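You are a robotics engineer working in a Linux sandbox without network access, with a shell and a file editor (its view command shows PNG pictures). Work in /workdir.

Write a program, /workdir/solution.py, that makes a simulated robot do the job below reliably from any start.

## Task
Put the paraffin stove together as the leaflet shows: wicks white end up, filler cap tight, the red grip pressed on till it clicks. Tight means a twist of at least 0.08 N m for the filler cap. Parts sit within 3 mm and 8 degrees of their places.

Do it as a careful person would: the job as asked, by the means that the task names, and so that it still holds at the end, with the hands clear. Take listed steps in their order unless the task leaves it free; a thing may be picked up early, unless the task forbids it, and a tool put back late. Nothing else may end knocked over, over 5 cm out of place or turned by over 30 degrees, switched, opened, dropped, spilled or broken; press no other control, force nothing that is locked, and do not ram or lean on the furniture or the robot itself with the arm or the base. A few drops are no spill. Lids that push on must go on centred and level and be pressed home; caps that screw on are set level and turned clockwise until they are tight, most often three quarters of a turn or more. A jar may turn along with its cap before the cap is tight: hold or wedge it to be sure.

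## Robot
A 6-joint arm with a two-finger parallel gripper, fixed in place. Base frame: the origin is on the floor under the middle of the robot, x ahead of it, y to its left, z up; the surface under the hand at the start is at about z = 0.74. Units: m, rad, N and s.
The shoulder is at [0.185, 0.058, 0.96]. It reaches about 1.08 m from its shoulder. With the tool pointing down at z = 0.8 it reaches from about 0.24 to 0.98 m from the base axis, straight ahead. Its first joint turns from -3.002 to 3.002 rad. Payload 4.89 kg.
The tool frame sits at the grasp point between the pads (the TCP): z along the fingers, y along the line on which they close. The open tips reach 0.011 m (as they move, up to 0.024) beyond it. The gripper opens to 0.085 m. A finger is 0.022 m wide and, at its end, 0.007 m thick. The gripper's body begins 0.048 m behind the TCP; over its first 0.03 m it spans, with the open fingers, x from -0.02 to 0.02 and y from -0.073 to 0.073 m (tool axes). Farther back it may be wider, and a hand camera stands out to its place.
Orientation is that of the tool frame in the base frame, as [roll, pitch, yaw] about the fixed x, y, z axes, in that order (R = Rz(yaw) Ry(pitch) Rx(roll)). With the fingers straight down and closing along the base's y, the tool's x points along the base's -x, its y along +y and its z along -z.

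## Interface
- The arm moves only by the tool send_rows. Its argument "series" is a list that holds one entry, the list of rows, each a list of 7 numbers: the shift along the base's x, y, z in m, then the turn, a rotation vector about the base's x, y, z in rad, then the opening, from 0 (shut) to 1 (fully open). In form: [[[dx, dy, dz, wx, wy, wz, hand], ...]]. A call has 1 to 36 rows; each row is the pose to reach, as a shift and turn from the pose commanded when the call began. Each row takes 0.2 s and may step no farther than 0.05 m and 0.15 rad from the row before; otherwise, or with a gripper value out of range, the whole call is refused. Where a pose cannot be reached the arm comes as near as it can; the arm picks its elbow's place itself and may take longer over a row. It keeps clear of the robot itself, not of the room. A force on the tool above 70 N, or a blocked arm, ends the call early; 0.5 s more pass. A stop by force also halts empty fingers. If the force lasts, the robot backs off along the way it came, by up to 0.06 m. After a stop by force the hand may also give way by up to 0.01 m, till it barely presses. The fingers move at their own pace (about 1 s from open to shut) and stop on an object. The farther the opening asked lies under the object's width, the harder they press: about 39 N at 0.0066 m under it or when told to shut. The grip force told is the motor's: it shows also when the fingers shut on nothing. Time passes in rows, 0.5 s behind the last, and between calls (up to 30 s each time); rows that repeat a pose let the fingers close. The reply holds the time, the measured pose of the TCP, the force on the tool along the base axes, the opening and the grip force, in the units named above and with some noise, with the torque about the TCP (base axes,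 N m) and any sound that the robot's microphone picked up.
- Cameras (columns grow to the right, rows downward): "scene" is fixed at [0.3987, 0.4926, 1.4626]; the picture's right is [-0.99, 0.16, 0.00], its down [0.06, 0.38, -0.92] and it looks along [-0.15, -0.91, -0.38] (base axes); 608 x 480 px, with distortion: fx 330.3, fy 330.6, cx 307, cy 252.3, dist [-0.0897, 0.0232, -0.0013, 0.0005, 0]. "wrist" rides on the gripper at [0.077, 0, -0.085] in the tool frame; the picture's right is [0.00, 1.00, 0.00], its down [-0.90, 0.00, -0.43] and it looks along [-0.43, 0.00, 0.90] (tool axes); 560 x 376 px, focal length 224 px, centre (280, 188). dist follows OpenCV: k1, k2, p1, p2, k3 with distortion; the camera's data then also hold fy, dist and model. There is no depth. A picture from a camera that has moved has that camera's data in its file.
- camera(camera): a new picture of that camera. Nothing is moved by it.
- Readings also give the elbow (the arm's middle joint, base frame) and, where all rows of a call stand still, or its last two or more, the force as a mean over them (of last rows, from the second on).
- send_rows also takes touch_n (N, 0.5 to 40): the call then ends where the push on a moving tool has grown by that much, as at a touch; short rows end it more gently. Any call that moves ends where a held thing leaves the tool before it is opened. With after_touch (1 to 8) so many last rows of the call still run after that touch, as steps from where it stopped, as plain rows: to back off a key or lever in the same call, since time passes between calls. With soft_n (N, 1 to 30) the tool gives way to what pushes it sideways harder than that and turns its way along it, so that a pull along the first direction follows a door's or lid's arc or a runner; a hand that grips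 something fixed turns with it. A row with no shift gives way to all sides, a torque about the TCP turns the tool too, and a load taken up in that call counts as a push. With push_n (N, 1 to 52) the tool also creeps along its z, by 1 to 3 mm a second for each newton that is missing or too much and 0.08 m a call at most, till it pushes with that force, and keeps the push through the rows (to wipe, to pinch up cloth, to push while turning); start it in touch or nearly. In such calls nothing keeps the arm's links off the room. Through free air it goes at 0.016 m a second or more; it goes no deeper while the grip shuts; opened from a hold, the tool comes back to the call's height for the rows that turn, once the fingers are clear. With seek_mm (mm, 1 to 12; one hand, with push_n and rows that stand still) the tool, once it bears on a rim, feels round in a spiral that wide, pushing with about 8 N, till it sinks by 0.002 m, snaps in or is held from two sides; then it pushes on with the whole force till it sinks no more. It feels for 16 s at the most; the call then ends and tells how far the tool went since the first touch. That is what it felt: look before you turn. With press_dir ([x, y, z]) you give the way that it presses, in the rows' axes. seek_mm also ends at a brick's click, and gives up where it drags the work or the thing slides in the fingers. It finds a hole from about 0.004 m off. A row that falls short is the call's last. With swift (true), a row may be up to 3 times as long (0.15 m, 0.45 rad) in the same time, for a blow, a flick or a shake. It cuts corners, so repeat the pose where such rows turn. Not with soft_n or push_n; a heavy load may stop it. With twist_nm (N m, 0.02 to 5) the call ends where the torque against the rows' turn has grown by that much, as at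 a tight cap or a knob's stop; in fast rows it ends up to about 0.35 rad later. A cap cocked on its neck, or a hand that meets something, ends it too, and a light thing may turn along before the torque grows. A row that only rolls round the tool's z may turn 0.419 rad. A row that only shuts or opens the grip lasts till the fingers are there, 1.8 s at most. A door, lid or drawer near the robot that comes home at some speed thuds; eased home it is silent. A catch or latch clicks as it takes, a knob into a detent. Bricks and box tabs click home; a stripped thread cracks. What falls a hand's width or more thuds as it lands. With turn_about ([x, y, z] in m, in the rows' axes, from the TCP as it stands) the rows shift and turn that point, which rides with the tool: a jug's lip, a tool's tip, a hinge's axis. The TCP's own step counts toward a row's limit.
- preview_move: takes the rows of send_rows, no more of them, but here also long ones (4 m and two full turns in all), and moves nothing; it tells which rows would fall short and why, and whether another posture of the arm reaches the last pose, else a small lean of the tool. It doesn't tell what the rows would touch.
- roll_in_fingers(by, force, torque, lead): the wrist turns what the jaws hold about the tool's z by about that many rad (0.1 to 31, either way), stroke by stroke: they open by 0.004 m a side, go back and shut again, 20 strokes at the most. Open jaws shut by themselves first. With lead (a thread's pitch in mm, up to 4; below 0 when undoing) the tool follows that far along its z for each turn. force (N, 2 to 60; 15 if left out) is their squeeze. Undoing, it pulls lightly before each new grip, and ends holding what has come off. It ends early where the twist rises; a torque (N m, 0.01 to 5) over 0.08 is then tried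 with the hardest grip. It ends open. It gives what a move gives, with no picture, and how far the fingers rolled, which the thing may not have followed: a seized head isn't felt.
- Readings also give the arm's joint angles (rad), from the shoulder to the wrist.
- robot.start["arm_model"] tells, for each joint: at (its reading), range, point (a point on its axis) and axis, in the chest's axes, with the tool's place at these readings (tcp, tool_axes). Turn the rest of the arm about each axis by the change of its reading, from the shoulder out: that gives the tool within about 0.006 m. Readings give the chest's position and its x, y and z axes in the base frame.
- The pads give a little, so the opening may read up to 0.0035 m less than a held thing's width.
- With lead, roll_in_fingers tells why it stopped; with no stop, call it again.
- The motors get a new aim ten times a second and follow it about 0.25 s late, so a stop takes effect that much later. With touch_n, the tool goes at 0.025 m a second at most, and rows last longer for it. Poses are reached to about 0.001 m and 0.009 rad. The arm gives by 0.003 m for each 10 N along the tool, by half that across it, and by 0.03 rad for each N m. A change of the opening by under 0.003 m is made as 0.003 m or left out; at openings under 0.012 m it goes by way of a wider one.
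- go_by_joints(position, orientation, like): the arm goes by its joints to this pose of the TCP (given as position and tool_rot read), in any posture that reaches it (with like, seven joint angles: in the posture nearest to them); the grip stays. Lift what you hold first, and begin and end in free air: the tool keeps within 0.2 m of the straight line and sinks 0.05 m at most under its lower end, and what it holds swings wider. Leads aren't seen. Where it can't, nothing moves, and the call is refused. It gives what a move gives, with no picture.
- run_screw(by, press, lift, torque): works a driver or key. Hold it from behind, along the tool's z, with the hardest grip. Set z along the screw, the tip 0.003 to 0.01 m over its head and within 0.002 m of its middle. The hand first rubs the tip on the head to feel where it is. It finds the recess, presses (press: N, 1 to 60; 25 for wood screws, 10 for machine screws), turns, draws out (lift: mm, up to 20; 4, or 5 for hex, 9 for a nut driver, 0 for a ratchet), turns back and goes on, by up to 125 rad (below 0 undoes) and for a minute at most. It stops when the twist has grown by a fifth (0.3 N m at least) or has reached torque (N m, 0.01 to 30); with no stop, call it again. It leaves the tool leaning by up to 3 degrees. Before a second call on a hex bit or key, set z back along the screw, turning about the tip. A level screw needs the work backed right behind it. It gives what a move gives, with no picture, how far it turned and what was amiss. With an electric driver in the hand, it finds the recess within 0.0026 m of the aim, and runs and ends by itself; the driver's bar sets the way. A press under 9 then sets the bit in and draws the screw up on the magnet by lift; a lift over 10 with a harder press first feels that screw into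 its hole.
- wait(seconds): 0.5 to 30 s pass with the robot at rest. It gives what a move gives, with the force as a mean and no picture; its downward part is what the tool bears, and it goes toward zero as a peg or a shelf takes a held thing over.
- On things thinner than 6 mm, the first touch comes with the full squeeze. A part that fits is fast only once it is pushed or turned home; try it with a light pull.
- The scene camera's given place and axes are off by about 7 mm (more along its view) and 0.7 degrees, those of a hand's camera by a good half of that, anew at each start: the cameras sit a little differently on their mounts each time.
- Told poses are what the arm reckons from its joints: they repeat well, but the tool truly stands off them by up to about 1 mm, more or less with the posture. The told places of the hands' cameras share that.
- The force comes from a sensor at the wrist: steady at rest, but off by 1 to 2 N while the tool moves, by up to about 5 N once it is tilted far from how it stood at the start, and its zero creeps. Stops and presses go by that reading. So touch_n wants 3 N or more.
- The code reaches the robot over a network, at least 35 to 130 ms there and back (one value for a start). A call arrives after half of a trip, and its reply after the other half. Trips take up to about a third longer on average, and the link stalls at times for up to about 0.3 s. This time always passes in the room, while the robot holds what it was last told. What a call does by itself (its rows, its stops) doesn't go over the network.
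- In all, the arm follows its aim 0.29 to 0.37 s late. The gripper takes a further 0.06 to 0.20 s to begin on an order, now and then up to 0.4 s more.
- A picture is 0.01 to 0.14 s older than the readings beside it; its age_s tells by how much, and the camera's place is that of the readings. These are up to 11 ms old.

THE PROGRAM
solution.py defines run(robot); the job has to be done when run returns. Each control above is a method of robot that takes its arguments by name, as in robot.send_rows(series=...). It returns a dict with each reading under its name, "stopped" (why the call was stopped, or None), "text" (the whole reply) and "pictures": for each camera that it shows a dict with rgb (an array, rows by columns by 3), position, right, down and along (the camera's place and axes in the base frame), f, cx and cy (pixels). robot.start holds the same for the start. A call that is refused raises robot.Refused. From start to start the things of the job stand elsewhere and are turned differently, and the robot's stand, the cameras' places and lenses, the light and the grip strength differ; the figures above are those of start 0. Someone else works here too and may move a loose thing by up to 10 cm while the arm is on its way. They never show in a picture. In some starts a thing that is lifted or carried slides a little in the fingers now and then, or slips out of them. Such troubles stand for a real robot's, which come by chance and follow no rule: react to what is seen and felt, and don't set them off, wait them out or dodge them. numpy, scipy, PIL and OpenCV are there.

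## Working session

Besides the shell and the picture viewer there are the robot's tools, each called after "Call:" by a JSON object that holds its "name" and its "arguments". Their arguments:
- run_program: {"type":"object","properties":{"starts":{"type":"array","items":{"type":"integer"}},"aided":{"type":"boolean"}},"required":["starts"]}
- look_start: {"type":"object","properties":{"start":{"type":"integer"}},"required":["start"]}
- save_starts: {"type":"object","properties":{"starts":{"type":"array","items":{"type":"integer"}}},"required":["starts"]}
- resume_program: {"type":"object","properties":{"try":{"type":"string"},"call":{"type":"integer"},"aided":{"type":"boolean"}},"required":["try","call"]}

Start 0 reads:
time_s: 0.0
position: [0.3988, -0.4163, 1.0144]
tool_rot: [3.141, 0.0, 3.142]
contact_force: [0.0, 0.0, 0.0]
moment: [0.0, 0.0, 0.0]
finger_gap: 0.0853
grasp_force: 0.1
joint angles: [-1.14, 0.115, 0.0, 1.782, 1.897, 1.571, -1.14]
elbow: [0.0871, -0.0409, 1.382]
chest position: [-0.0, -0.0001, 0.96]
chest axes: [[1.0, 0.0, 0.0], [0.0, 1.0, 0.0], [0.0, 0.0, 1.0]]
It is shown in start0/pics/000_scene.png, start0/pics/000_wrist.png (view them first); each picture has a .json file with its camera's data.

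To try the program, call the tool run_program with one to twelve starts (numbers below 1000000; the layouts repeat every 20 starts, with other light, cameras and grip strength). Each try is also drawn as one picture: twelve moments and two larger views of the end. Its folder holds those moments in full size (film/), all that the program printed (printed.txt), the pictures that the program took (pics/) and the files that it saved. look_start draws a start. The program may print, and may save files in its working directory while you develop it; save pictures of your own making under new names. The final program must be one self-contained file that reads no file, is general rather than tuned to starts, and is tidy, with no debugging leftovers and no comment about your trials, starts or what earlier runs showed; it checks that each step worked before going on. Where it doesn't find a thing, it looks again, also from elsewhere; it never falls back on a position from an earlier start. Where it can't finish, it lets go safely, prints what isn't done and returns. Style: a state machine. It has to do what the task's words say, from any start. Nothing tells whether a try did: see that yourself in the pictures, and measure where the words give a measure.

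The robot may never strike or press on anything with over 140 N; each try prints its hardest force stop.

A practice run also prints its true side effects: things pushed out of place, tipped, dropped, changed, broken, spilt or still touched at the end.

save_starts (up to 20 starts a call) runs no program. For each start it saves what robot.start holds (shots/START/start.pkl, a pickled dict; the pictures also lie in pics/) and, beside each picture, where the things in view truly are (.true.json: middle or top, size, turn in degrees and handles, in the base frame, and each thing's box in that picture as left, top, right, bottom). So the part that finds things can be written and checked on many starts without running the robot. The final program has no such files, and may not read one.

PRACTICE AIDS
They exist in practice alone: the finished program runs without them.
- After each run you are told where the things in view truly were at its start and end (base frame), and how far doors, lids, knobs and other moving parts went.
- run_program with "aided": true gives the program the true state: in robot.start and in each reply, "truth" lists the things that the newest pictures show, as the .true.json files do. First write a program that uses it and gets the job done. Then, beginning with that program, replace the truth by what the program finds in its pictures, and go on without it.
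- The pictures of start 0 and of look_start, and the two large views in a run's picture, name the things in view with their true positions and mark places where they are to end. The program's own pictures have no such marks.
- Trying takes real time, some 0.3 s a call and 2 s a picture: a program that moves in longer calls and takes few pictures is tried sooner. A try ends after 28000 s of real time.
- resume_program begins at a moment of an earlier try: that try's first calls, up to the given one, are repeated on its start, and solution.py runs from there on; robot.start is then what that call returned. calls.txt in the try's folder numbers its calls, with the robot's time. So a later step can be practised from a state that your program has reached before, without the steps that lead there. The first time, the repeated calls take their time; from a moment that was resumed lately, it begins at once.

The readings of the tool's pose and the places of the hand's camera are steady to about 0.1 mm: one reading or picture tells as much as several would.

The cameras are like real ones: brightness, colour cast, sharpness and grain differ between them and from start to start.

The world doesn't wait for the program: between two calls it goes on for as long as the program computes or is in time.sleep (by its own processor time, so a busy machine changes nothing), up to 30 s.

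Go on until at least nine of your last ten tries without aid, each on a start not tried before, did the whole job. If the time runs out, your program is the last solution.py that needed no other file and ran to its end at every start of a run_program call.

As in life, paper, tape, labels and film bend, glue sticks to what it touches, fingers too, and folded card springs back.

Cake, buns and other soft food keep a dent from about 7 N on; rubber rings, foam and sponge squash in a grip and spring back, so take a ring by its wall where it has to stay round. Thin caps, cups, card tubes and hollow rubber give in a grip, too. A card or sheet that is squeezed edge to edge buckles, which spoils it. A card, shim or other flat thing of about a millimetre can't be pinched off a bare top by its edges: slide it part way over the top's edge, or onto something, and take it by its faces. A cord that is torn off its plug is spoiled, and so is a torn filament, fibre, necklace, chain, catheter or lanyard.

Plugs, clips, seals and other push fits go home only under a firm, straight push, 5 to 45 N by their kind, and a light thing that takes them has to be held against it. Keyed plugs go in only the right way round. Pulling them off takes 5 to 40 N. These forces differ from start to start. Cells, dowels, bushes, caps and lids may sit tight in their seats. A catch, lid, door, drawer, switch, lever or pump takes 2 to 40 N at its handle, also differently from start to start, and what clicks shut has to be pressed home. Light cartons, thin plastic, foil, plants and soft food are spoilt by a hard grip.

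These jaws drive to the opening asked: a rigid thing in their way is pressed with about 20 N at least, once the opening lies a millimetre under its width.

```bash
cd /workdir; ls -laR . | head -60; cat start0/pics/*.json
```

```text
.:
total 16
drwxr-xr-x  4 agent agent 4096 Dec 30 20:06 .
drwxr-xr-x 22 root  root  4096 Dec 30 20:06 ..
drwxr-xr-x  2 agent agent 4096 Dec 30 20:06 pics
drwxr-xr-x  3 agent agent 4096 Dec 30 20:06 start0

./pics:
total 8
drwxr-xr-x 2 agent agent 4096 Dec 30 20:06 .
drwxr-xr-x 4 agent agent 4096 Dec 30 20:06 ..

./start0:
total 12
drwxr-xr-x 3 agent agent 4096 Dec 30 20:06 .
drwxr-xr-x 4 agent agent 4096 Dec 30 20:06 ..
drwxr-xr-x 2 agent agent 4096 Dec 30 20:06 pics

./start0/pics:
total 740
drwxr-xr-x 2 agent agent   4096 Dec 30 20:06 .
drwxr-xr-x 3 agent agent   4096 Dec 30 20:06 ..
-rw-r--r-- 1 agent agent    276 Jan  1  1970 000_scene.json
-rw-r--r-- 1 agent agent 396195 Jan  1  1970 000_scene.png
-rw-r--r-- 1 agent agent    195 Jan  1  1970 000_wrist.json
-rw-r--r-- 1 agent agent 341809 Jan  1  1970 000_wrist.png
{"position": [0.3987, 0.4926, 1.4626], "right": [-0.987, 0.1608, 0.0], "down": [0.0617, 0.3788, -0.9234], "along": [-0.1485, -0.9114, -0.3837], "f": 330.3, "cx": 307.0, "cy": 252.3, "fy": 330.6, "dist": [-0.0897, 0.0232, -0.0013, 0.0005, 0], "model": "radial", "age_s": 0.033}{"position": [0.3233, -0.4158, 1.0992], "right": [-0.0017, 1.0, 0.0002], "down": [0.9021, 0.0014, 0.4314], "along": [0.4314, 0.001, -0.9021], "f": 224.2, "cx": 280.0, "cy": 188.0, "age_s": 0.032}
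```

View /workdir/start0/pics/000_scene.png

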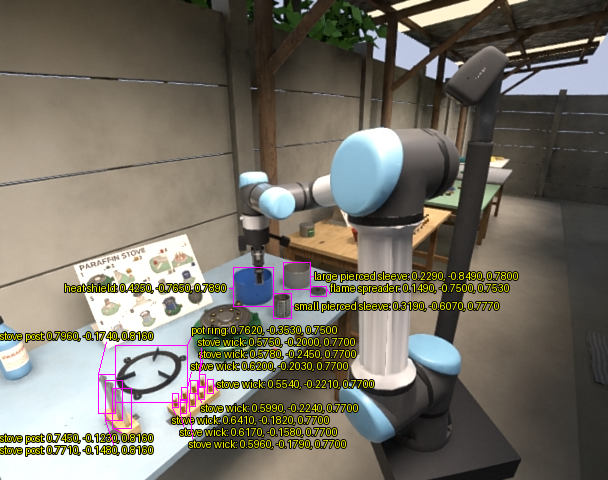

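View /workdir/start0/pics/000_wrist.png

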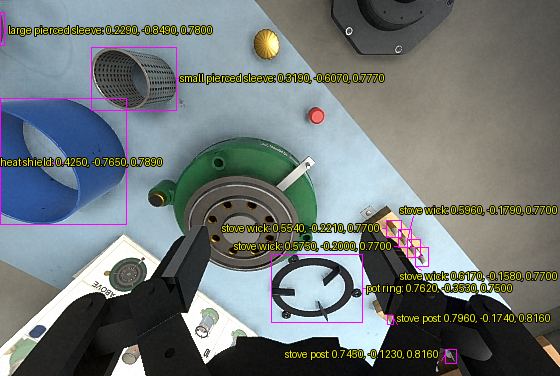

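Call:
{"name": "save_starts", "arguments": {"starts": [0,1,2,3,4,5,6,7,8,9,10,11,12,13,14,15,16,17,18,19]}}

```text
shots/0: start.pkl, pics/000_scene.true.json, pics/000_wrist.true.json
shots/1: start.pkl, pics/000_scene.true.json, pics/000_wrist.true.json
shots/2: start.pkl, pics/000_scene.true.json, pics/000_wrist.true.json
shots/3: start.pkl, pics/000_scene.true.json, pics/000_wrist.true.json
shots/4: start.pkl, pics/000_scene.true.json, pics/000_wrist.true.json
shots/5: start.pkl, pics/000_scene.true.json, pics/000_wrist.true.json
shots/6: start.pkl, pics/000_scene.true.json, pics/000_wrist.true.json
shots/7: start.pkl, pics/000_scene.true.json, pics/000_wrist.true.json
shots/8: start.pkl, pics/000_scene.true.json, pics/000_wrist.true.json
shots/9: start.pkl, pics/000_scene.true.json, pics/000_wrist.true.json
shots/10: start.pkl, pics/000_scene.true.json, pics/000_wrist.true.json
shots/11: start.pkl, pics/000_scene.true.json, pics/000_wrist.true.json
shots/12: start.pkl, pics/000_scene.true.json, pics/000_wrist.true.json
shots/13: start.pkl, pics/000_scene.true.json, pics/000_wrist.true.json
shots/14: start.pkl, pics/000_scene.true.json, pics/000_wrist.true.json
shots/15: start.pkl, pics/000_scene.true.json, pics/000_wrist.true.json
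shots/16: start.pkl, pics/000_scene.true.json, pics/000_wrist.true.json
shots/17: start.pkl, pics/000_scene.true.json, pics/000_wrist.true.json
shots/18: start.pkl, pics/000_scene.true.json, pics/000_wrist.true.json
shots/19: start.pkl, pics/000_scene.true.json, pics/000_wrist.true.json
```

```bash
cd /workdir; nproc; free -g; python3 -V; python3 -c "import cv2,scipy,numpy;print(cv2.__version__,scipy.__version__,numpy.__version__)"; pip list 2>/dev/null | head -50
```

```text
2
               total        used        free      shared  buff/cache   available
Mem:               3           0           3           0           0           3
Swap:              0           0           0
Python 3.13.15
4.12.0 1.16.1 2.3.5
```

```bash
cd /workdir; cat shots/0/pics/000_scene.true.json; echo; cat shots/0/pics/000_wrist.true.json; echo; python3 -c "
import pickle
d=pickle.load(open('shots/0/start.pkl','rb'))
for k,v in d.items():
    if k=='pictures':
        for c,p in v.items(): print(c,{a:(b if a!='rgb' else b.shape) for a,b in p.items()})
    else: print(k,v)
"; ls -R shots/0
```

```text
{"time_s": 0.0, "things": [{"name": "stove wick", "centre": [0.641, -0.182, 0.77], "size": [0.011, 0.011, 0.059], "yaw": -135.0, "tilt": 0, "foot_top_z": [0.74, 0.799], "box": [172, 393, 178, 407]}, {"name": "stove wick", "centre": [0.62, -0.203, 0.77], "size": [0.011, 0.011, 0.059], "yaw": -135.0, "tilt": 0, "foot_top_z": [0.74, 0.799], "box": [181, 387, 187, 400]}, {"name": "stove wick", "centre": [0.599, -0.224, 0.77], "size": [0.011, 0.011, 0.059], "yaw": -135.0, "tilt": 0, "foot_top_z": [0.74, 0.799], "box": [190, 380, 197, 393]}, {"name": "stove wick", "centre": [0.578, -0.245, 0.77], "size": [0.011, 0.011, 0.059], "yaw": -135.0, "tilt": 0, "foot_top_z": [0.74, 0.799], "box": [199, 374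, 205, 387]}, {"name": "stove wick", "centre": [0.617, -0.158, 0.77], "size": [0.011, 0.011, 0.059], "yaw": -135.0, "tilt": 0, "foot_top_z": [0.74, 0.799], "box": [180, 399, 186, 413]}, {"name": "stove wick", "centre": [0.596, -0.179, 0.77], "size": [0.011, 0.011, 0.059], "yaw": -135.0, "tilt": 0, "foot_top_z": [0.74, 0.799], "box": [189, 393, 195, 406]}, {"name": "stove wick", "centre": [0.575, -0.2, 0.77], "size": [0.011, 0.011, 0.059], "yaw": -135.0, "tilt": 0, "foot_top_z": [0.74, 0.799], "box": [198, 386, 204, 399]}, {"name": "stove wick", "centre": [0.554, -0.221, 0.77], "size": [0.011, 0.011, 0.059], "yaw": -135.0, "tilt": 0, "foot_top_z": [0.74, 0.799], "box": [207, 379, 213, 393]}, {"name": "small pierced sleeve", "centre": [0.319, -0.607, 0.777], "size": [0.066, 0.066, 0.075], "yaw": -149.0, "tilt": 0, "foot_top_z": [0.74, 0.815], "box": [273, 293, 291, 318]}, {"name": "large pierced sleeve", "centre": [0.229, -0.849, 0.78], "size": [0.122, 0.122, 0.08], "yaw": -41.0, "tilt": 0, "foot_top_z": [0.74, 0.82], "box": [283, 262, 310, 289]}, {"name": "heat shield", "centre": [0.425, -0.765, 0.789], "size": [0.164, 0.164, 0.098], "yaw": -137.0, "tilt": 0, "foot_top_z": [0.74, 0.838], "box": [233, 267, 273, 306]}, {"name": "flame spreader", "centre": [0.149, -0.75, 0.753], "size": [0.074, 0.074, 0.026], "yaw": 137.0, "tilt": 0, "foot_top_z": [0.74, 0.766], "box": [310, 286, 326, 296]}, {"name": "stove post", "centre": [0.745, -0.123, 0.816], "size": [0.018, 0.018, 0.152], "yaw": -135.0, "tilt": 0, "foot_top_z": [0.74, 0.892], "box": [112, 388, 131, 428]}, {"name": "stove post", "centre": [0.771, -0.148, 0.816], "size": [0.018, 0.018, 0.152], "yaw": -135.0, "tilt": 0, "foot_top_z": [0.74, 0.892], "box": [105, 380, 122, 420]}, {"name": "stove post", "centre": [0.796, -0.174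, 0.816], "size": [0.018, 0.018, 0.152], "yaw": -135.0, "tilt": 0, "foot_top_z": [0.74, 0.892], "box": [98, 374, 115, 413]}, {"name": "pot ring", "centre": [0.762, -0.353, 0.75], "size": [0.201, 0.208, 0.021], "yaw": -124.0, "tilt": 0, "foot_top_z": [0.74, 0.761], "box": [115, 345, 187, 402]}]}
{"time_s": 0.0, "things": [{"name": "stove wick", "centre": [0.641, -0.182, 0.77], "size": [0.011, 0.011, 0.059], "yaw": -135.0, "tilt": 0, "foot_top_z": [0.74, 0.799]}, {"name": "stove wick", "centre": [0.62, -0.203, 0.77], "size": [0.011, 0.011, 0.059], "yaw": -135.0, "tilt": 0, "foot_top_z": [0.74, 0.799]}, {"name": "stove wick", "centre": [0.599, -0.224, 0.77], "size": [0.011, 0.011, 0.059], "yaw": -135.0, "tilt": 0, "foot_top_z": [0.74, 0.799]}, {"name": "stove wick", "centre": [0.578, -0.245, 0.77], "size": [0.011, 0.011, 0.059], "yaw": -135.0, "tilt": 0, "foot_top_z": [0.74, 0.799]}, {"name": "stove wick", "centre": [0.617, -0.158, 0.77], "size": [0.011, 0.011, 0.059], "yaw": -135.0, "tilt": 0, "foot_top_z": [0.74, 0.799], "box": [415, 247, 428, 266]}, {"name": "stove wick", "centre": [0.596, -0.179, 0.77], "size": [0.011, 0.011, 0.059], "yaw": -135.0, "tilt": 0, "foot_top_z": [0.74, 0.799], "box": [407, 239, 420, 257]}, {"name": "stove wick", "centre": [0.575, -0.2, 0.77], "size": [0.011, 0.011, 0.059], "yaw": -135.0, "tilt": 0, "foot_top_z": [0.74, 0.799], "box": [398, 229, 411, 247]}, {"name": "stove wick", "centre": [0.554, -0.221, 0.77], "size": [0.011, 0.011, 0.059], "yaw": -135.0, "tilt": 0, "foot_top_z": [0.74, 0.799], "box": [386, 220, 401, 237]}, {"name": "small pierced sleeve", "centre": [0.319, -0.607, 0.777], "size": [0.066, 0.066, 0.075], "yaw": -149.0, "tilt": 0, "foot_top_z": [0.74, 0.815], "box": [91, 47, 176, 110]}, {"name": "large pierced sleeve", "centre":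 [0.229, -0.849, 0.78], "size": [0.122, 0.122, 0.08], "yaw": -41.0, "tilt": 0, "foot_top_z": [0.74, 0.82], "box": [0, 12, 4, 45]}, {"name": "heat shield", "centre": [0.425, -0.765, 0.789], "size": [0.164, 0.164, 0.098], "yaw": -137.0, "tilt": 0, "foot_top_z": [0.74, 0.838], "box": [0, 98, 126, 224]}, {"name": "flame spreader", "centre": [0.149, -0.75, 0.753], "size": [0.074, 0.074, 0.026], "yaw": 137.0, "tilt": 0, "foot_top_z": [0.74, 0.766]}, {"name": "stove post", "centre": [0.745, -0.123, 0.816], "size": [0.018, 0.018, 0.152], "yaw": -135.0, "tilt": 0, "foot_top_z": [0.74, 0.892], "box": [445, 349, 456, 363]}, {"name": "stove post", "centre": [0.771, -0.148, 0.816], "size": [0.018, 0.018, 0.152], "yaw": -135.0, "tilt": 0, "foot_top_z": [0.74, 0.892]}, {"name": "stove post", "centre": [0.796, -0.174, 0.816], "size": [0.018, 0.018, 0.152], "yaw": -135.0, "tilt": 0, "foot_top_z": [0.74, 0.892], "box": [387, 315, 393, 324]}, {"name": "pot ring", "centre": [0.762, -0.353, 0.75], "size": [0.201, 0.208, 0.021], "yaw": -124.0, "tilt": 0, "foot_top_z": [0.74, 0.761], "box": [271, 254, 362, 322]}]}
stopped None
text time_s: 0.0
position: [0.3988, -0.4163, 1.0144]
tool_rot: [3.141, 0.0, 3.142]
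contact_force: [0.0, 0.0, 0.0]
moment: [0.0, 0.0, 0.0]
finger_gap: 0.0853
grasp_force: 0.1
joint angles: [-1.14, 0.115, 0.0, 1.782, 1.897, 1.571, -1.14]
elbow: [0.0871, -0.0409, 1.382]
chest position: [-0.0, -0.0001, 0.96]
chest axes: [[1.0, 0.0, 0.0], [0.0, 1.0, 0.0], [0.0, 0.0, 1.0]]
time_s 0.0
position [0.3988, -0.4163, 1.0144]
tool_rot [3.141, 0.0, 3.142]
contact_force [0.0, 0.0, 0.0]
moment [0.0, 0.0, 0.0]
finger_gap 0.0853
grasp_force 0.1
joint angles [-1.14, 0.115, 0.0, 1.782, 1.897, 1.571, -1.14]
elbow [0.0871, -0.0409, 1.382]
chest position [-0.0, -0.0001, 0.96]
chest axes [[1.0, 0.0, 0.0], [0.0, 1.0, 0.0], [0.0, 0.0, 1.0]]
scene {'position': array([0.3987, 0.4926, 1.4626]), 'right': array([-0.987 ,  0.1608,  0.    ]), 'down': array([ 0.0617,  0.3788, -0.9234]), 'along': array([-0.1485, -0.9114, -0.3837]), 'f': 330.3, 'cx': 307.0, 'cy': 252.3, 'fy': 330.6, 'dist': array([-0.0897,  0.0232, -0.0013,  0.0005,  0.    ]), 'model': 'radial', 'age_s': 0.033, 'rgb': (480, 608, 3)}
wrist {'position': array([ 0.3233, -0.4158,  1.0992]), 'right': array([-1.7e-03,  1.0e+00,  2.0e-04]), 'down': array([0.9021, 0.0014, 0.4314]), 'along': array([ 0.4314,  0.001 , -0.9021]), 'f': 224.2, 'cx': 280.0, 'cy': 188.0, 'age_s': 0.032, 'rgb': (376, 560, 3)}
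arm_model {'at': [-1.13953, 0.11449, 0.0, 1.78285, 1.897, 1.57132, -1.13987], 'range': [[-2.96706, 2.96706], [-1.65806, 1.95477], [0.0, 0.0], [0.03491, 2.86234], [-1.15192, 4.76475], [-2.96706, 2.96706], [-3.05433, 3.05433]], 'point': [[0.06, 0.0, 0.0], [0.1854, 0.0577, 0.0], [0.1854, 0.0577, 0.0], [0.0867, -0.0412, 0.4222], [0.2418, -0.3785, 0.2965], [0.3572, -0.3254, 0.2965], [0.399, -0.4162, 0.1965]], 'axis': [[0.0, 0.0, 1.0], [0.9085, 0.418, 0.0], [0.0, 0.0, 0.0], [0.9085, 0.418, 0.0], [-0.9085, -0.418, 0.0], [-0.418, 0.9085, 0.0004], [-0.0006, 0.0001, -1.0]], 'slides': [False, False, False, False, False, False, False], 'tcp': [0.3989, -0.4162, 0.0544], 'tool_axes': [[-1.0, -0.0003, 0.0006], [-0.0003, 1.0, 0.0001], [-0.0006, 0.0001, -1.0]]}
shots/0:
pics
start.pkl

shots/0/pics:
000_scene.json
000_scene.png
000_scene.true.json
000_wrist.json
000_wrist.png
000_wrist.true.json
```

```bash
cd /workdir; mkdir -p v; cat > mont.py <<'E'
import sys,cv2,numpy as np
def mont(files,out,cols=2,scale=1.0):
    ims=[cv2.imread(f) if isinstance(f,str) else f for f in files]
    ims=[cv2.resize(i,None,fx=scale,fy=scale,interpolation=cv2.INTER_CUBIC if scale>1 else cv2.INTER_AREA) for i in ims]
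    h=max(i.shape[0] for i in ims);w=max(i.shape[1] for i in ims)
    rows=(len(ims)+cols-1)//cols
    M=np.zeros((rows*h,cols*w,3),np.uint8)
    for k,i in enumerate(ims): M[k//cols*h:k//cols*h+i.shape[0],k%cols*w:k%cols*w+i.shape[1]]=i
    cv2.imwrite(out,M)
if __name__=='__main__':
    mont(sys.argv[4:],sys.argv[1],int(sys.argv[2]),float(sys.argv[3]))
E
python3 mont.py v/a.png 3 1 shots/{0,1,2,3,4,5,6,7,8}/pics/000_wrist.png; python3 mont.py v/b.png 3 1 shots/{0,1,2,3,4,5}/pics/000_scene.png
```

```text
(no output)
```

View /workdir/v/a.png

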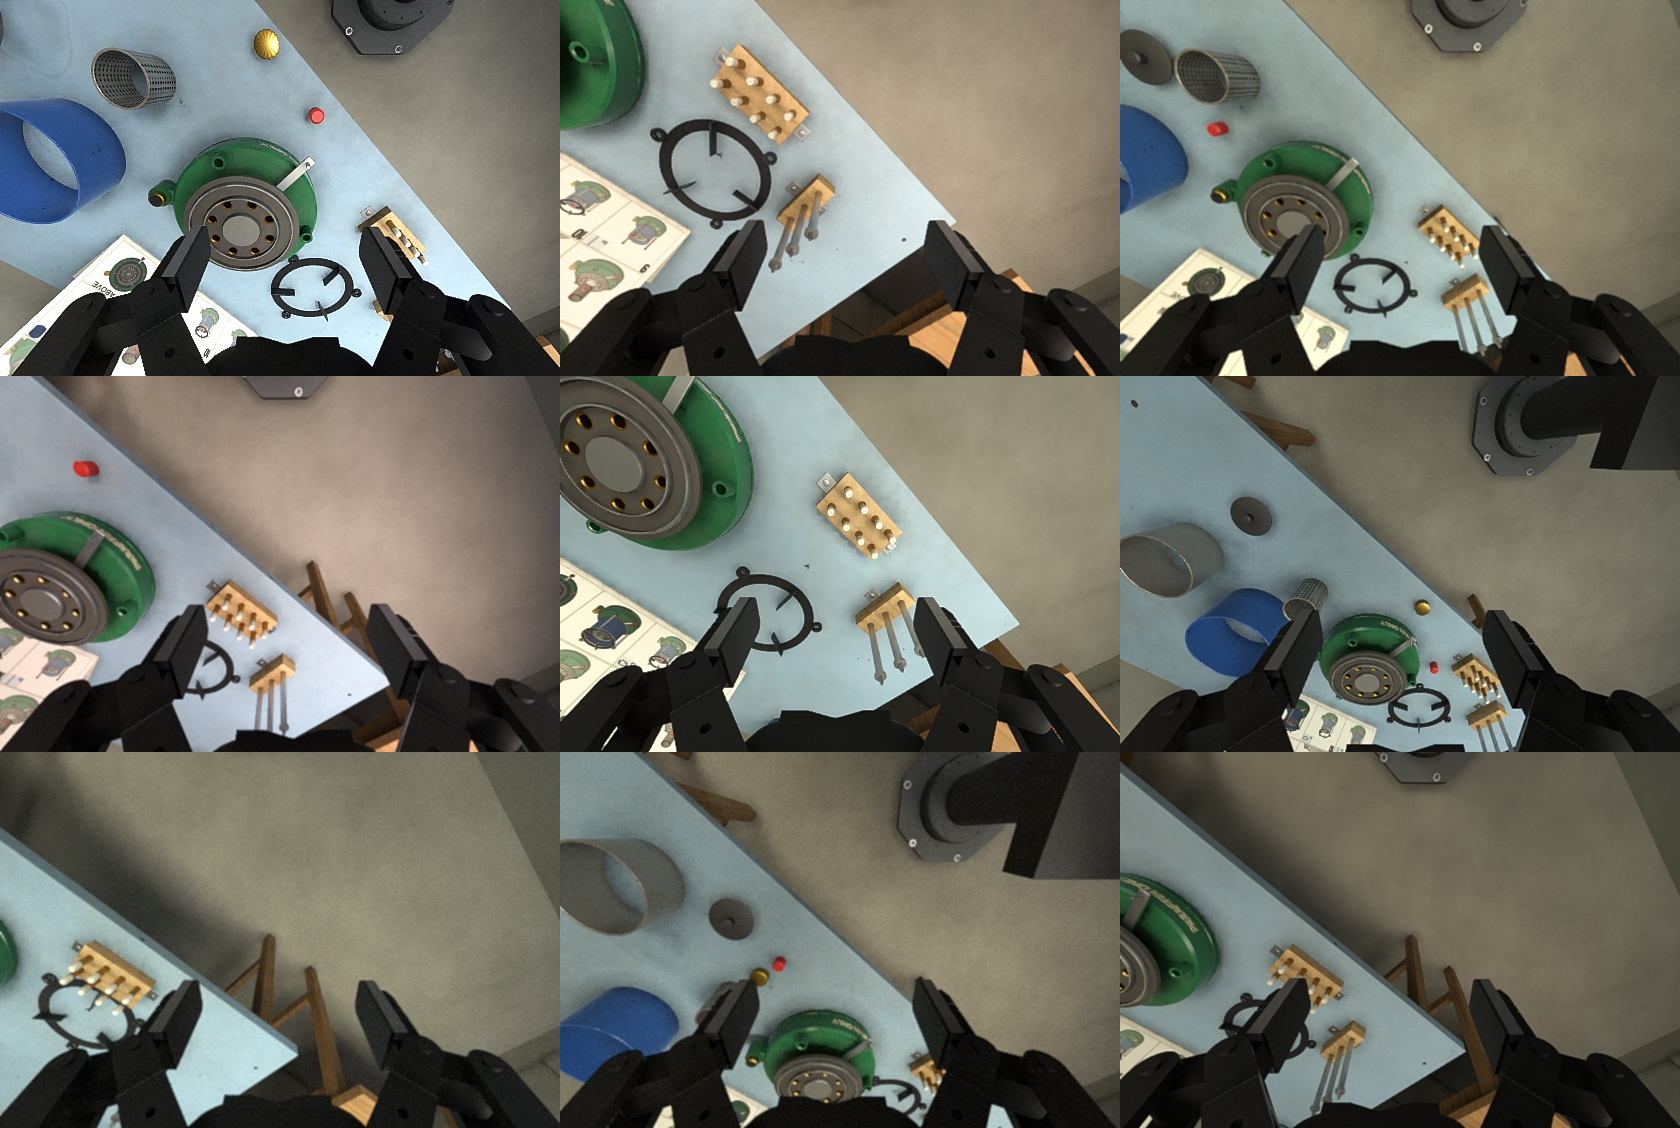

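View /workdir/v/b.png

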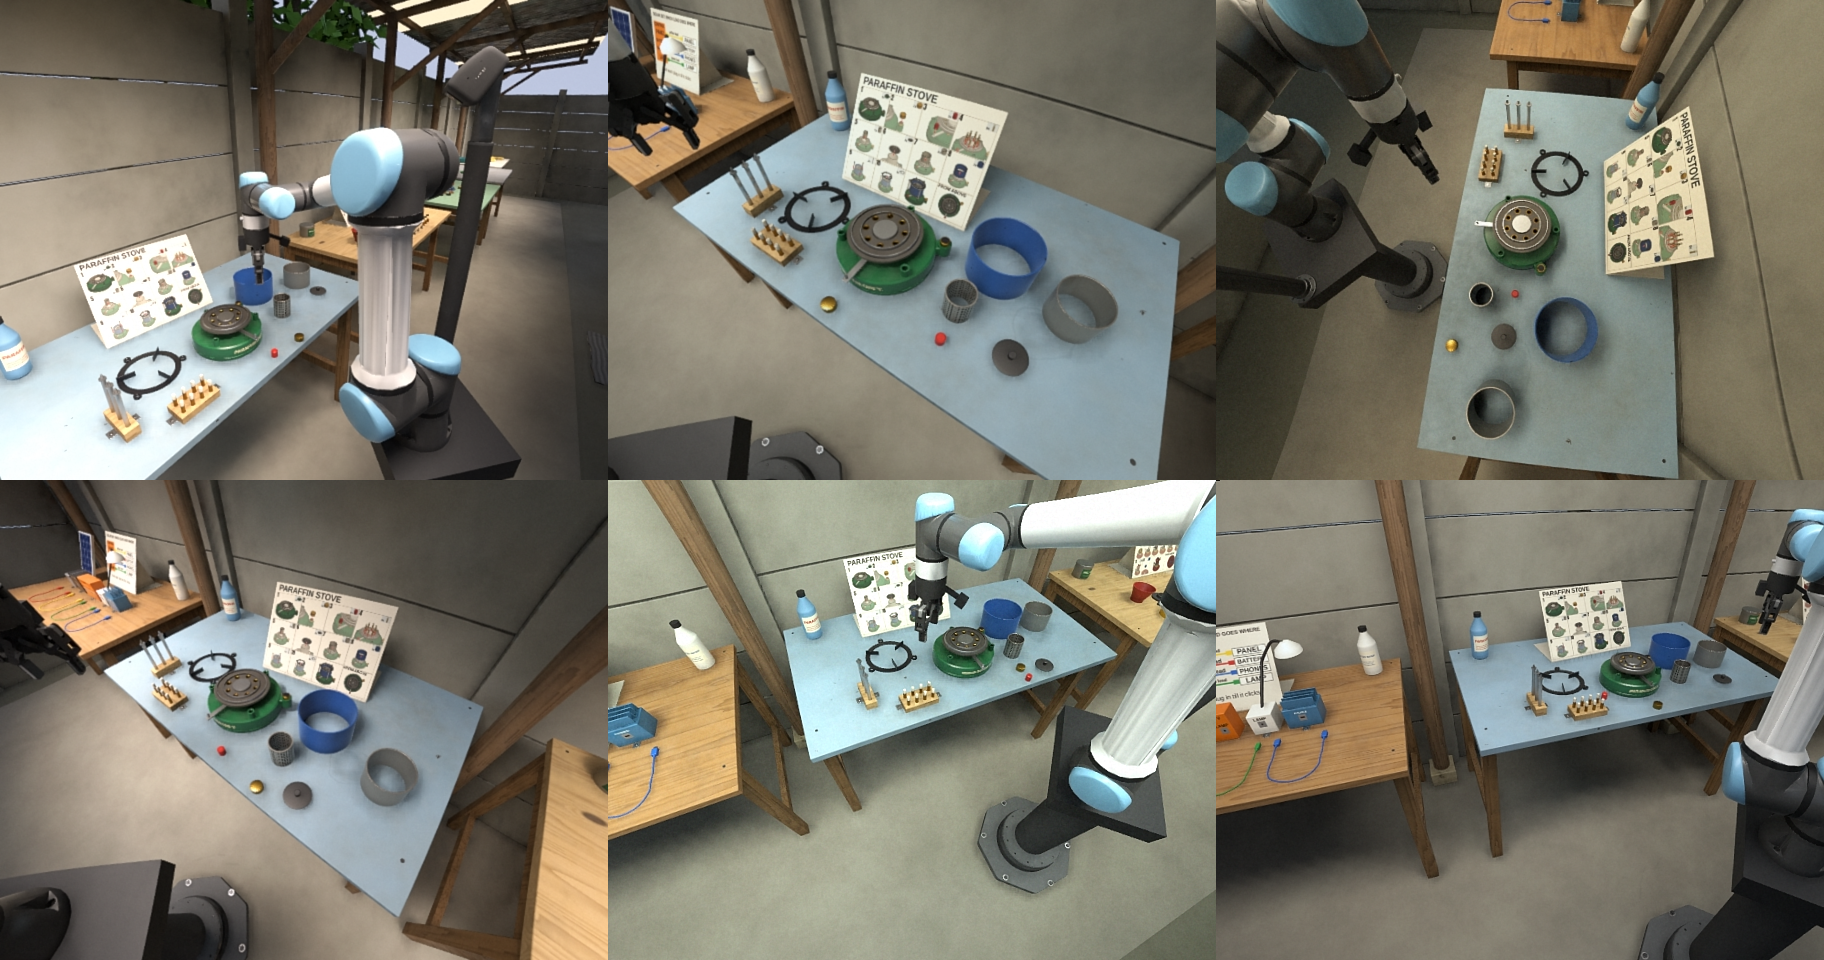

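```bash
cd /workdir; python3 -c "
import pickle,json,numpy as np
np.set_printoptions(precision=3,suppress=True,linewidth=200)
for s in range(20):
    d=pickle.load(open(f'shots/{s}/start.pkl','rb'))
    t=json.load(open(f'shots/{s}/pics/000_scene.true.json'))['things']
    w=d['pictures']['wrist'];sc=d['pictures']['scene']
    print(s,d['position'],d['tool_rot'],d['joint angles'],'chest',d['chest position'],'sh',d['arm_model']['point'][0], 'wf',w['f'],w['rgb'].shape,w.get('dist'),'sc',sc['position'],sc['f'])
    from scipy.spatial.transform import Rotation as R
    Rt=R.from_euler('xyz',d['tool_rot']).as_matrix()
    print('    cam',Rt.T@(w['position']-d['position']),Rt.T@w['along'],Rt.T@w['right'])
    seen={}
    for x in t: seen.setdefault(x['name'],[]).append(x)
    print('    ',' | '.join(f\"{k.split()[0][:3]}{k.split()[-1][:4]} {np.mean([x['centre'] for x in v],0)} {v[0]['yaw']}\" for k,v in seen.items()))
"

```

```text
0 [0.3988, -0.4163, 1.0144] [3.141, 0.0, 3.142] [-1.14, 0.115, 0.0, 1.782, 1.897, 1.571, -1.14] chest [-0.0, -0.0001, 0.96] sh [0.06, 0.0, 0.0] wf 224.2 (376, 560, 3) None sc [0.399 0.493 1.463] 330.3
    cam [ 0.075  0.001 -0.085] [-0.431  0.     0.902] [0.001 1.    0.   ]
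     stowick [ 0.598 -0.202  0.77 ] -135.0 | smaslee [ 0.319 -0.607  0.777] -149.0 | larslee [ 0.229 -0.849  0.78 ] -41.0 | heashie [ 0.425 -0.765  0.789] -137.0 | flaspre [ 0.149 -0.75   0.753] 137.0 | stopost [ 0.771 -0.148  0.816] -135.0 | potring [ 0.762 -0.353  0.75 ] -124.0
1 [0.6139, -0.1206, 1.02] [3.141, 0.0, -3.141] [-0.452, 0.182, 0.0, 1.691, 1.873, 1.571, -0.452] chest [-0.0, 0.0001, 0.96] sh [0.06, 0.0, 0.0] wf 224.2 (376, 560, 3) None sc [ 0.055 -0.501  1.299] 285.0
    cam [ 0.076 -0.001 -0.084] [-0.431 -0.002  0.902] [-0.001  1.     0.001]
     stowick [ 0.562 -0.237  0.77 ] -135.0 | smaslee [ 0.306 -0.639  0.777] -137.0 | larslee [ 0.235 -0.88   0.78 ] 33.0 | heashie [ 0.387 -0.769  0.789] -140.0 | flaspre [ 0.181 -0.713  0.753] 12.0 | stopost [ 0.735 -0.184  0.816] -135.0 | potring [ 0.68  -0.346  0.75 ] 138.0
2 [0.4209, -0.2717, 1.0497] [-3.141, 0.0, -3.142] [-0.946, -0.117, 0.0, 1.922, 1.803, 1.571, -0.946] chest [0.0001, 0.0001, 0.9599] sh [0.06, 0.0, 0.0] wf 224.2 (376, 560, 3) None sc [ 0.401 -0.648  1.457] 234.6
    cam [ 0.075 -0.001 -0.085] [-0.43   0.001  0.903] [-0.001  1.    -0.001]
     stowick [ 0.633 -0.166  0.77 ] -135.0 | smaslee [ 0.341 -0.528  0.777] -132.0 | larslee [ 0.182 -0.78   0.78 ] 96.0 | heashie [ 0.461 -0.743  0.789] -132.0 | flaspre [ 0.314 -0.656  0.753] 123.0 | stopost [ 0.806 -0.113  0.816] -135.0 | potring [ 0.811 -0.344  0.75 ] -130.0
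3 [0.5089, -0.0177, 1.0206] [-3.141, 0.0, -3.141] [-0.342, -0.105, 0.0, 1.986, 1.881, 1.571, -0.344] chest [-0.0001, 0.0002, 0.9601] sh [0.06, 0.0, 0.0] wf 224.2 (376, 560, 3) None sc [ 0.055 -0.5    1.299] 234.6
    cam [ 0.076 -0.    -0.085] [-0.431  0.     0.902] [0.001 1.    0.   ]
     stowick [ 0.704 -0.095  0.77 ] -135.0 | smaslee [ 0.411 -0.475  0.777] -126.0 | larslee [ 0.29 -0.73  0.78] -100.0 | heashie [ 0.484 -0.611  0.789] 47.0 | flaspre [ 0.289 -0.503  0.753] 46.0 | stopost [ 0.877 -0.042  0.816] -135.0 | potring [ 0.874 -0.233  0.75 ] -142.0
4 [0.6205, -0.1296, 1.0125] [3.14, 0.0, -3.142] [-0.463, 0.206, 0.0, 1.679, 1.885, 1.571, -0.463] chest [-0.0001, -0.0001, 0.9599] sh [0.06, 0.0, 0.0] wf 224.2 (376, 560, 3) None sc [0.402 0.496 1.458] 269.5
    cam [ 0.077 -0.001 -0.085] [-0.431 -0.001  0.902] [0.001 1.    0.002]
     stowick [ 0.633 -0.095  0.77 ] -135.0 | smaslee [ 0.375 -0.482  0.777] -142.0 | larslee [ 0.316 -0.738  0.78 ] -139.0 | heashie [ 0.462 -0.635  0.789] -134.0 | flaspre [ 0.238 -0.456  0.753] -77.0 | stopost [ 0.806 -0.042  0.816] -135.0 | potring [ 0.84 -0.28  0.75] -135.0
5 [0.2225, -0.5466, 1.0814] [3.141, -0.002, -3.141] [-1.518, 0.157, 0.0, 1.559, 1.714, 1.573, -1.518] chest [0.0, 0.0001, 0.96] sh [0.06, 0.0, 0.0] wf 224.2 (376, 560, 3) None sc [0.403 0.644 1.461] 350.1
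    cam [ 0.078  0.001 -0.084] [-0.431 -0.001  0.902] [-0.     1.     0.001]
     stowick [ 0.668 -0.343  0.77 ] -135.0 | smaslee [ 0.414 -0.739  0.777] -157.0 | larslee [ 0.318 -0.969  0.78 ] 114.0 | heashie [ 0.488 -0.883  0.789] -137.0 | flaspre [ 0.247 -0.825  0.753] 125.0 | stopost [ 0.841 -0.29   0.816] -135.0 | potring [ 0.836 -0.498  0.75 ] -149.0
6 [0.6222, 0.1352, 1.0046] [-3.142, 0.0, -3.141] [0.002, 0.218, 0.0, 1.686, 1.904, 1.571, 0.003] chest [-0.0001, 0.0001, 0.9599] sh [0.06, 0.0, 0.0] wf 224.2 (376, 560, 3) None sc [ 0.056 -0.649  1.3  ] 263.0
    cam [ 0.075 -0.    -0.085] [-0.43  -0.001  0.903] [-0.001  1.     0.   ]
     stowick [ 0.774 -0.166  0.77 ] -135.0 | smaslee [ 0.495 -0.527  0.777] 40.0 | larslee [ 0.352 -0.781  0.78 ] 46.0 | heashie [ 0.588 -0.692  0.789] -138.0 | flaspre [ 0.352 -0.608  0.753] 144.0 | stopost [ 0.947 -0.113  0.816] -135.0 | potring [ 0.89  -0.265  0.75 ] -128.0
7 [0.1865, -0.4732, 1.0124] [-3.142, 0.0, 3.141] [-1.587, 0.003, 0.0, 1.908, 1.911, 1.571, -1.587] chest [0.0001, 0.0001, 0.9598] sh [0.06, 0.0, 0.0] wf 224.2 (376, 560, 3) None sc [ 0.221 -0.648  1.457] 264.1
    cam [ 0.077  0.002 -0.085] [-0.429 -0.     0.903] [0.002 1.    0.001]
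     stowick [ 0.633 -0.237  0.77 ] -135.0 | smaslee [ 0.402 -0.685  0.777] -125.0 | larslee [ 0.176 -0.778  0.78 ] -40.0 | heashie [ 0.464 -0.898  0.789] -155.0 | flaspre [ 0.24  -0.651  0.753] -141.0 | stopost [ 0.806 -0.184  0.816] -135.0 | potring [ 0.773 -0.351  0.75 ] -130.0
8 [0.4896, -0.0979, 1.0332] [-3.141, -0.002, 3.141] [-0.532, -0.136, 0.0, 1.979, 1.843, 1.571, -0.532] chest [-0.0001, -0.0001, 0.9601] sh [0.06, 0.0, 0.0] wf 224.2 (376, 560, 3) None sc [ 0.055 -0.649  1.299] 271.2
    cam [ 0.078 -0.002 -0.085] [-0.432  0.001  0.902] [-0.     1.    -0.001]
     stowick [ 0.668 -0.272  0.77 ] -135.0 | smaslee [ 0.199 -0.773  0.777] 167.0 | larslee [ 0.312 -0.966  0.78 ] 20.0 | heashie [ 0.498 -0.803  0.789] -134.0 | flaspre [ 0.301 -0.666  0.753] -117.0 | stopost [ 0.841 -0.219  0.816] -135.0 | potring [ 0.834 -0.403  0.75 ] -140.0
9 [0.2984, -0.5004, 1.0798] [-3.141, 0.0, 3.141] [-1.37, 0.119, 0.0, 1.606, 1.726, 1.571, -1.37] chest [0.0001, 0.0002, 0.9599] sh [0.06, 0.0, 0.0] wf 224.2 (376, 560, 3) None sc [0.404 0.494 1.462] 305.8
    cam [ 0.076 -0.001 -0.084] [-0.431  0.001  0.902] [-0.     1.    -0.001]
     stowick [ 0.598 -0.202  0.77 ] -135.0 | smaslee [ 0.332 -0.614  0.777] 18.0 | larslee [ 0.253 -0.832  0.78 ] -128.0 | heashie [ 0.429 -0.727  0.789] -131.0 | flaspre [ 0.24  -0.532  0.753] 14.0 | stopost [ 0.771 -0.148  0.816] -135.0 | potring [ 0.736 -0.344  0.75 ] -127.0
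10 [0.3856, -0.3876, 1.1041] [3.142, 0.0, -3.141] [-1.14, -0.003, 0.0, 1.674, 1.67, 1.571, -1.14] chest [0.0001, 0.0001, 0.9599] sh [0.06, 0.0, 0.0] wf 224.2 (376, 560, 3) None sc [0.404 0.494 1.302] 270.3
    cam [ 0.078 -0.001 -0.085] [-0.43   0.001  0.903] [-0.     1.    -0.001]
     stowick [ 0.668 -0.131  0.77 ] -135.0 | smaslee [ 0.695 -0.554  0.777] 116.0 | larslee [ 0.23  -0.667  0.78 ] 35.0 | heashie [ 0.482 -0.666  0.789] -135.0 | flaspre [ 0.293 -0.462  0.753] -168.0 | stopost [ 0.841 -0.078  0.816] -135.0 | potring [ 0.859 -0.315  0.75 ] -50.0
11 [0.5058, -0.2512, 1.0334] [-3.141, 0.0, 3.141] [-0.778, 0.042, 0.0, 1.812, 1.852, 1.571, -0.778] chest [0.0, 0.0, 0.96] sh [0.06, 0.0, 0.0] wf 224.2 (376, 560, 3) None sc [0.401 0.494 1.46 ] 335.1
    cam [ 0.076 -0.001 -0.085] [-0.429  0.002  0.903] [ 0.001  1.    -0.002]
     stowick [ 0.739 -0.131  0.77 ] -135.0 | smaslee [ 0.527 -0.561  0.777] -131.0 | larslee [ 0.255 -0.712  0.78 ] 135.0 | heashie [ 0.597 -0.74   0.789] -133.0 | flaspre [ 0.422 -0.507  0.753] 127.0 | stopost [ 0.912 -0.078  0.816] -135.0 | potring [ 0.899 -0.285  0.75 ] -123.0
12 [0.5293, 0.1836, 1.0465] [3.14, 0.0, 3.14] [0.103, 0.014, 0.0, 1.805, 1.819, 1.569, 0.105] chest [0.0, 0.0001, 0.9599] sh [0.06, 0.0, 0.0] wf 224.2 (376, 560, 3) None sc [ 0.054 -0.498  1.459] 267.0
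    cam [ 0.078 -0.001 -0.085] [-0.43  -0.001  0.903] [0.    1.    0.001]
     stowick [ 0.774 -0.166  0.77 ] -135.0 | smaslee [ 0.448 -0.463  0.777] 125.0 | larslee [ 0.37 -0.78  0.78] -56.0 | heashie [ 0.599 -0.691  0.789] -126.0 | flaspre [ 0.408 -0.587  0.753] -153.0 | stopost [ 0.947 -0.113  0.816] -135.0 | potring [ 0.95  -0.333  0.75 ] -146.0
13 [0.2813, -0.3692, 1.0634] [-3.141, 0.0, -3.141] [-1.347, -0.18, 0.0, 1.937, 1.758, 1.571, -1.347] chest [-0.0001, -0.0002, 0.96] sh [0.06, 0.0, 0.0] wf 224.2 (376, 560, 3) None sc [ 0.054 -0.65   1.298] 256.2
    cam [ 0.076  0.001 -0.085] [-0.431  0.003  0.902] [ 0.     1.    -0.003]
     stowick [ 0.668 -0.272  0.77 ] -135.0 | smaslee [ 0.42  -0.645  0.777] -142.0 | larslee [ 0.217 -0.846  0.78 ] 24.0 | heashie [ 0.487 -0.81   0.789] -132.0 | flaspre [ 0.273 -0.66   0.753] -121.0 | stopost [ 0.841 -0.219  0.816] -135.0 | potring [ 0.814 -0.416  0.75 ] -145.0
14 [0.4265, -0.3195, 1.0483] [-3.141, 0.0, 3.14] [-0.997, -0.03, 0.0, 1.845, 1.813, 1.571, -0.995] chest [-0.0002, 0.0, 0.9599] sh [0.06, 0.0, 0.0] wf 224.2 (376, 560, 3) None sc [0.403 0.645 1.46 ] 303.7
    cam [ 0.078  0.001 -0.085] [-0.43   0.002  0.903] [ 0.     1.    -0.002]
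     stowick [ 0.598 -0.272  0.77 ] -135.0 | smaslee [ 0.319 -0.612  0.777] -141.0 | larslee [ 0.253 -0.947  0.78 ] 58.0 | heashie [ 0.409 -0.817  0.789] -136.0 | flaspre [ 0.207 -0.679  0.753] -123.0 | stopost [ 0.771 -0.219  0.816] -135.0 | potring [ 0.796 -0.452  0.75 ] 133.0
15 [0.5178, 0.1017, 1.0641] [-3.142, -0.002, 3.14] [-0.07, -0.082, 0.0, 1.85, 1.768, 1.571, -0.07] chest [0.0, -0.0001, 0.9601] sh [0.06, 0.0, 0.0] wf 224.2 (376, 560, 3) None sc [ 0.054 -0.499  1.459] 310.6
    cam [ 0.076 -0.001 -0.085] [-0.431  0.001  0.902] [ 0.001  1.    -0.001]
     stowick [ 0.668 -0.131  0.77 ] -135.0 | smaslee [ 0.439 -0.548  0.777] 117.0 | larslee [ 0.295 -0.763  0.78 ] -87.0 | heashie [ 0.535 -0.72   0.789] -139.0 | flaspre [ 0.245 -0.593  0.753] 116.0 | stopost [ 0.841 -0.078  0.816] -135.0 | potring [ 0.787 -0.251  0.75 ] -130.0
16 [0.303, -0.4341, 1.009] [-3.141, 0.0, 3.141] [-1.333, 0.024, 0.0, 1.894, 1.92, 1.571, -1.333] chest [0.0, 0.0002, 0.9601] sh [0.06, 0.0, 0.0] wf 224.2 (376, 560, 3) None sc [ 0.399 -0.647  1.458] 238.7
    cam [ 0.077  0.001 -0.085] [-0.43   0.001  0.903] [ 0.001  1.    -0.   ]
     stowick [ 0.704 -0.166  0.77 ] -135.0 | smaslee [ 0.454 -0.546  0.777] -133.0 | larslee [ 0.316 -0.775  0.78 ] -136.0 | heashie [ 0.527 -0.74   0.789] -47.0 | flaspre [ 0.383 -0.632  0.753] -142.0 | stopost [ 0.877 -0.113  0.816] -135.0 | potring [ 0.875 -0.326  0.75 ] 148.0
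17 [0.3946, -0.5042, 1.0079] [-3.142, 0.0, -3.141] [-1.208, 0.278, 0.0, 1.602, 1.88, 1.571, -1.208] chest [0.0001, -0.0002, 0.9599] sh [0.06, 0.0, 0.0] wf 224.2 (376, 560, 3) None sc [ 0.401 -0.649  1.457] 260.4
    cam [ 0.075  0.    -0.084] [-0.43  -0.001  0.903] [-0.001  1.     0.001]
     stowick [ 0.562 -0.237  0.77 ] -135.0 | smaslee [ 0.27  -0.587  0.777] -147.0 | larslee [ 0.241 -0.929  0.78 ] -11.0 | heashie [ 0.386 -0.777  0.789] -123.0 | flaspre [ 0.146 -0.671  0.753] -144.0 | stopost [ 0.735 -0.184  0.816] -135.0 | potring [ 0.739 -0.39   0.75 ] 132.0
18 [0.5423, -0.1421, 1.107] [3.141, 0.0, -3.141] [-0.557, -0.014, 0.0, 1.676, 1.663, 1.571, -0.555] chest [0.0, 0.0, 0.9601] sh [0.06, 0.0, 0.0] wf 224.2 (376, 560, 3) None sc [ 0.054 -0.65   1.299] 234.6
    cam [ 0.077 -0.001 -0.085] [-0.431 -0.002  0.902] [-0.003  1.     0.   ]
     stowick [ 0.704 -0.237  0.77 ] -135.0 | smaslee [ 0.498 -0.665  0.777] -32.0 | larslee [ 0.218 -0.775  0.78 ] -165.0 | heashie [ 0.469 -0.872  0.789] 123.0 | flaspre [ 0.364 -0.699  0.753] 96.0 | stopost [ 0.877 -0.184  0.816] -135.0 | potring [ 0.91  -0.424  0.75 ] 143.0
19 [0.1798, -0.3939, 1.0217] [3.14, 0.002, 3.141] [-1.607, -0.204, 0.0, 2.065, 1.861, 1.569, -1.607] chest [-0.0002, -0.0, 0.9599] sh [0.06, 0.0, 0.0] wf 224.2 (376, 560, 3) None sc [ 0.4   -0.648  1.298] 234.6
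    cam [ 0.078  0.    -0.085] [-0.43   0.     0.903] [0.002 1.    0.   ]
     stowick [ 0.598 -0.272  0.77 ] -135.0 | smaslee [ 0.379 -0.686  0.777] -45.0 | larslee [ 0.171 -0.813  0.78 ] 127.0 | heashie [ 0.407 -0.892  0.789] 132.0 | flaspre [ 0.273 -0.653  0.753] -153.0 | stopost [ 0.771 -0.219  0.816] -135.0 | potring [ 0.727 -0.405  0.75 ] -133.0
```

Call:
{"name": "look_start", "arguments": {"start": 1}}

```text
time_s: 0.0
position: [0.6139, -0.1206, 1.02]
tool_rot: [3.141, 0.0, -3.141]
contact_force: [0.0, 0.0, 0.0]
moment: [0.0, 0.0, 0.0]
finger_gap: 0.085
grasp_force: 0.1
joint angles: [-0.452, 0.182, 0.0, 1.691, 1.873, 1.571, -0.452]
elbow: [0.1321, -0.0271, 1.378]
chest position: [-0.0, 0.0001, 0.96]
chest axes: [[1.0, 0.0, 0.0], [0.0, 1.0, 0.0], [0.0, 0.0, 1.0]]
pictures: runs/002_start1/pics/000_scene.png, runs/002_start1/pics/000_wrist.png
```

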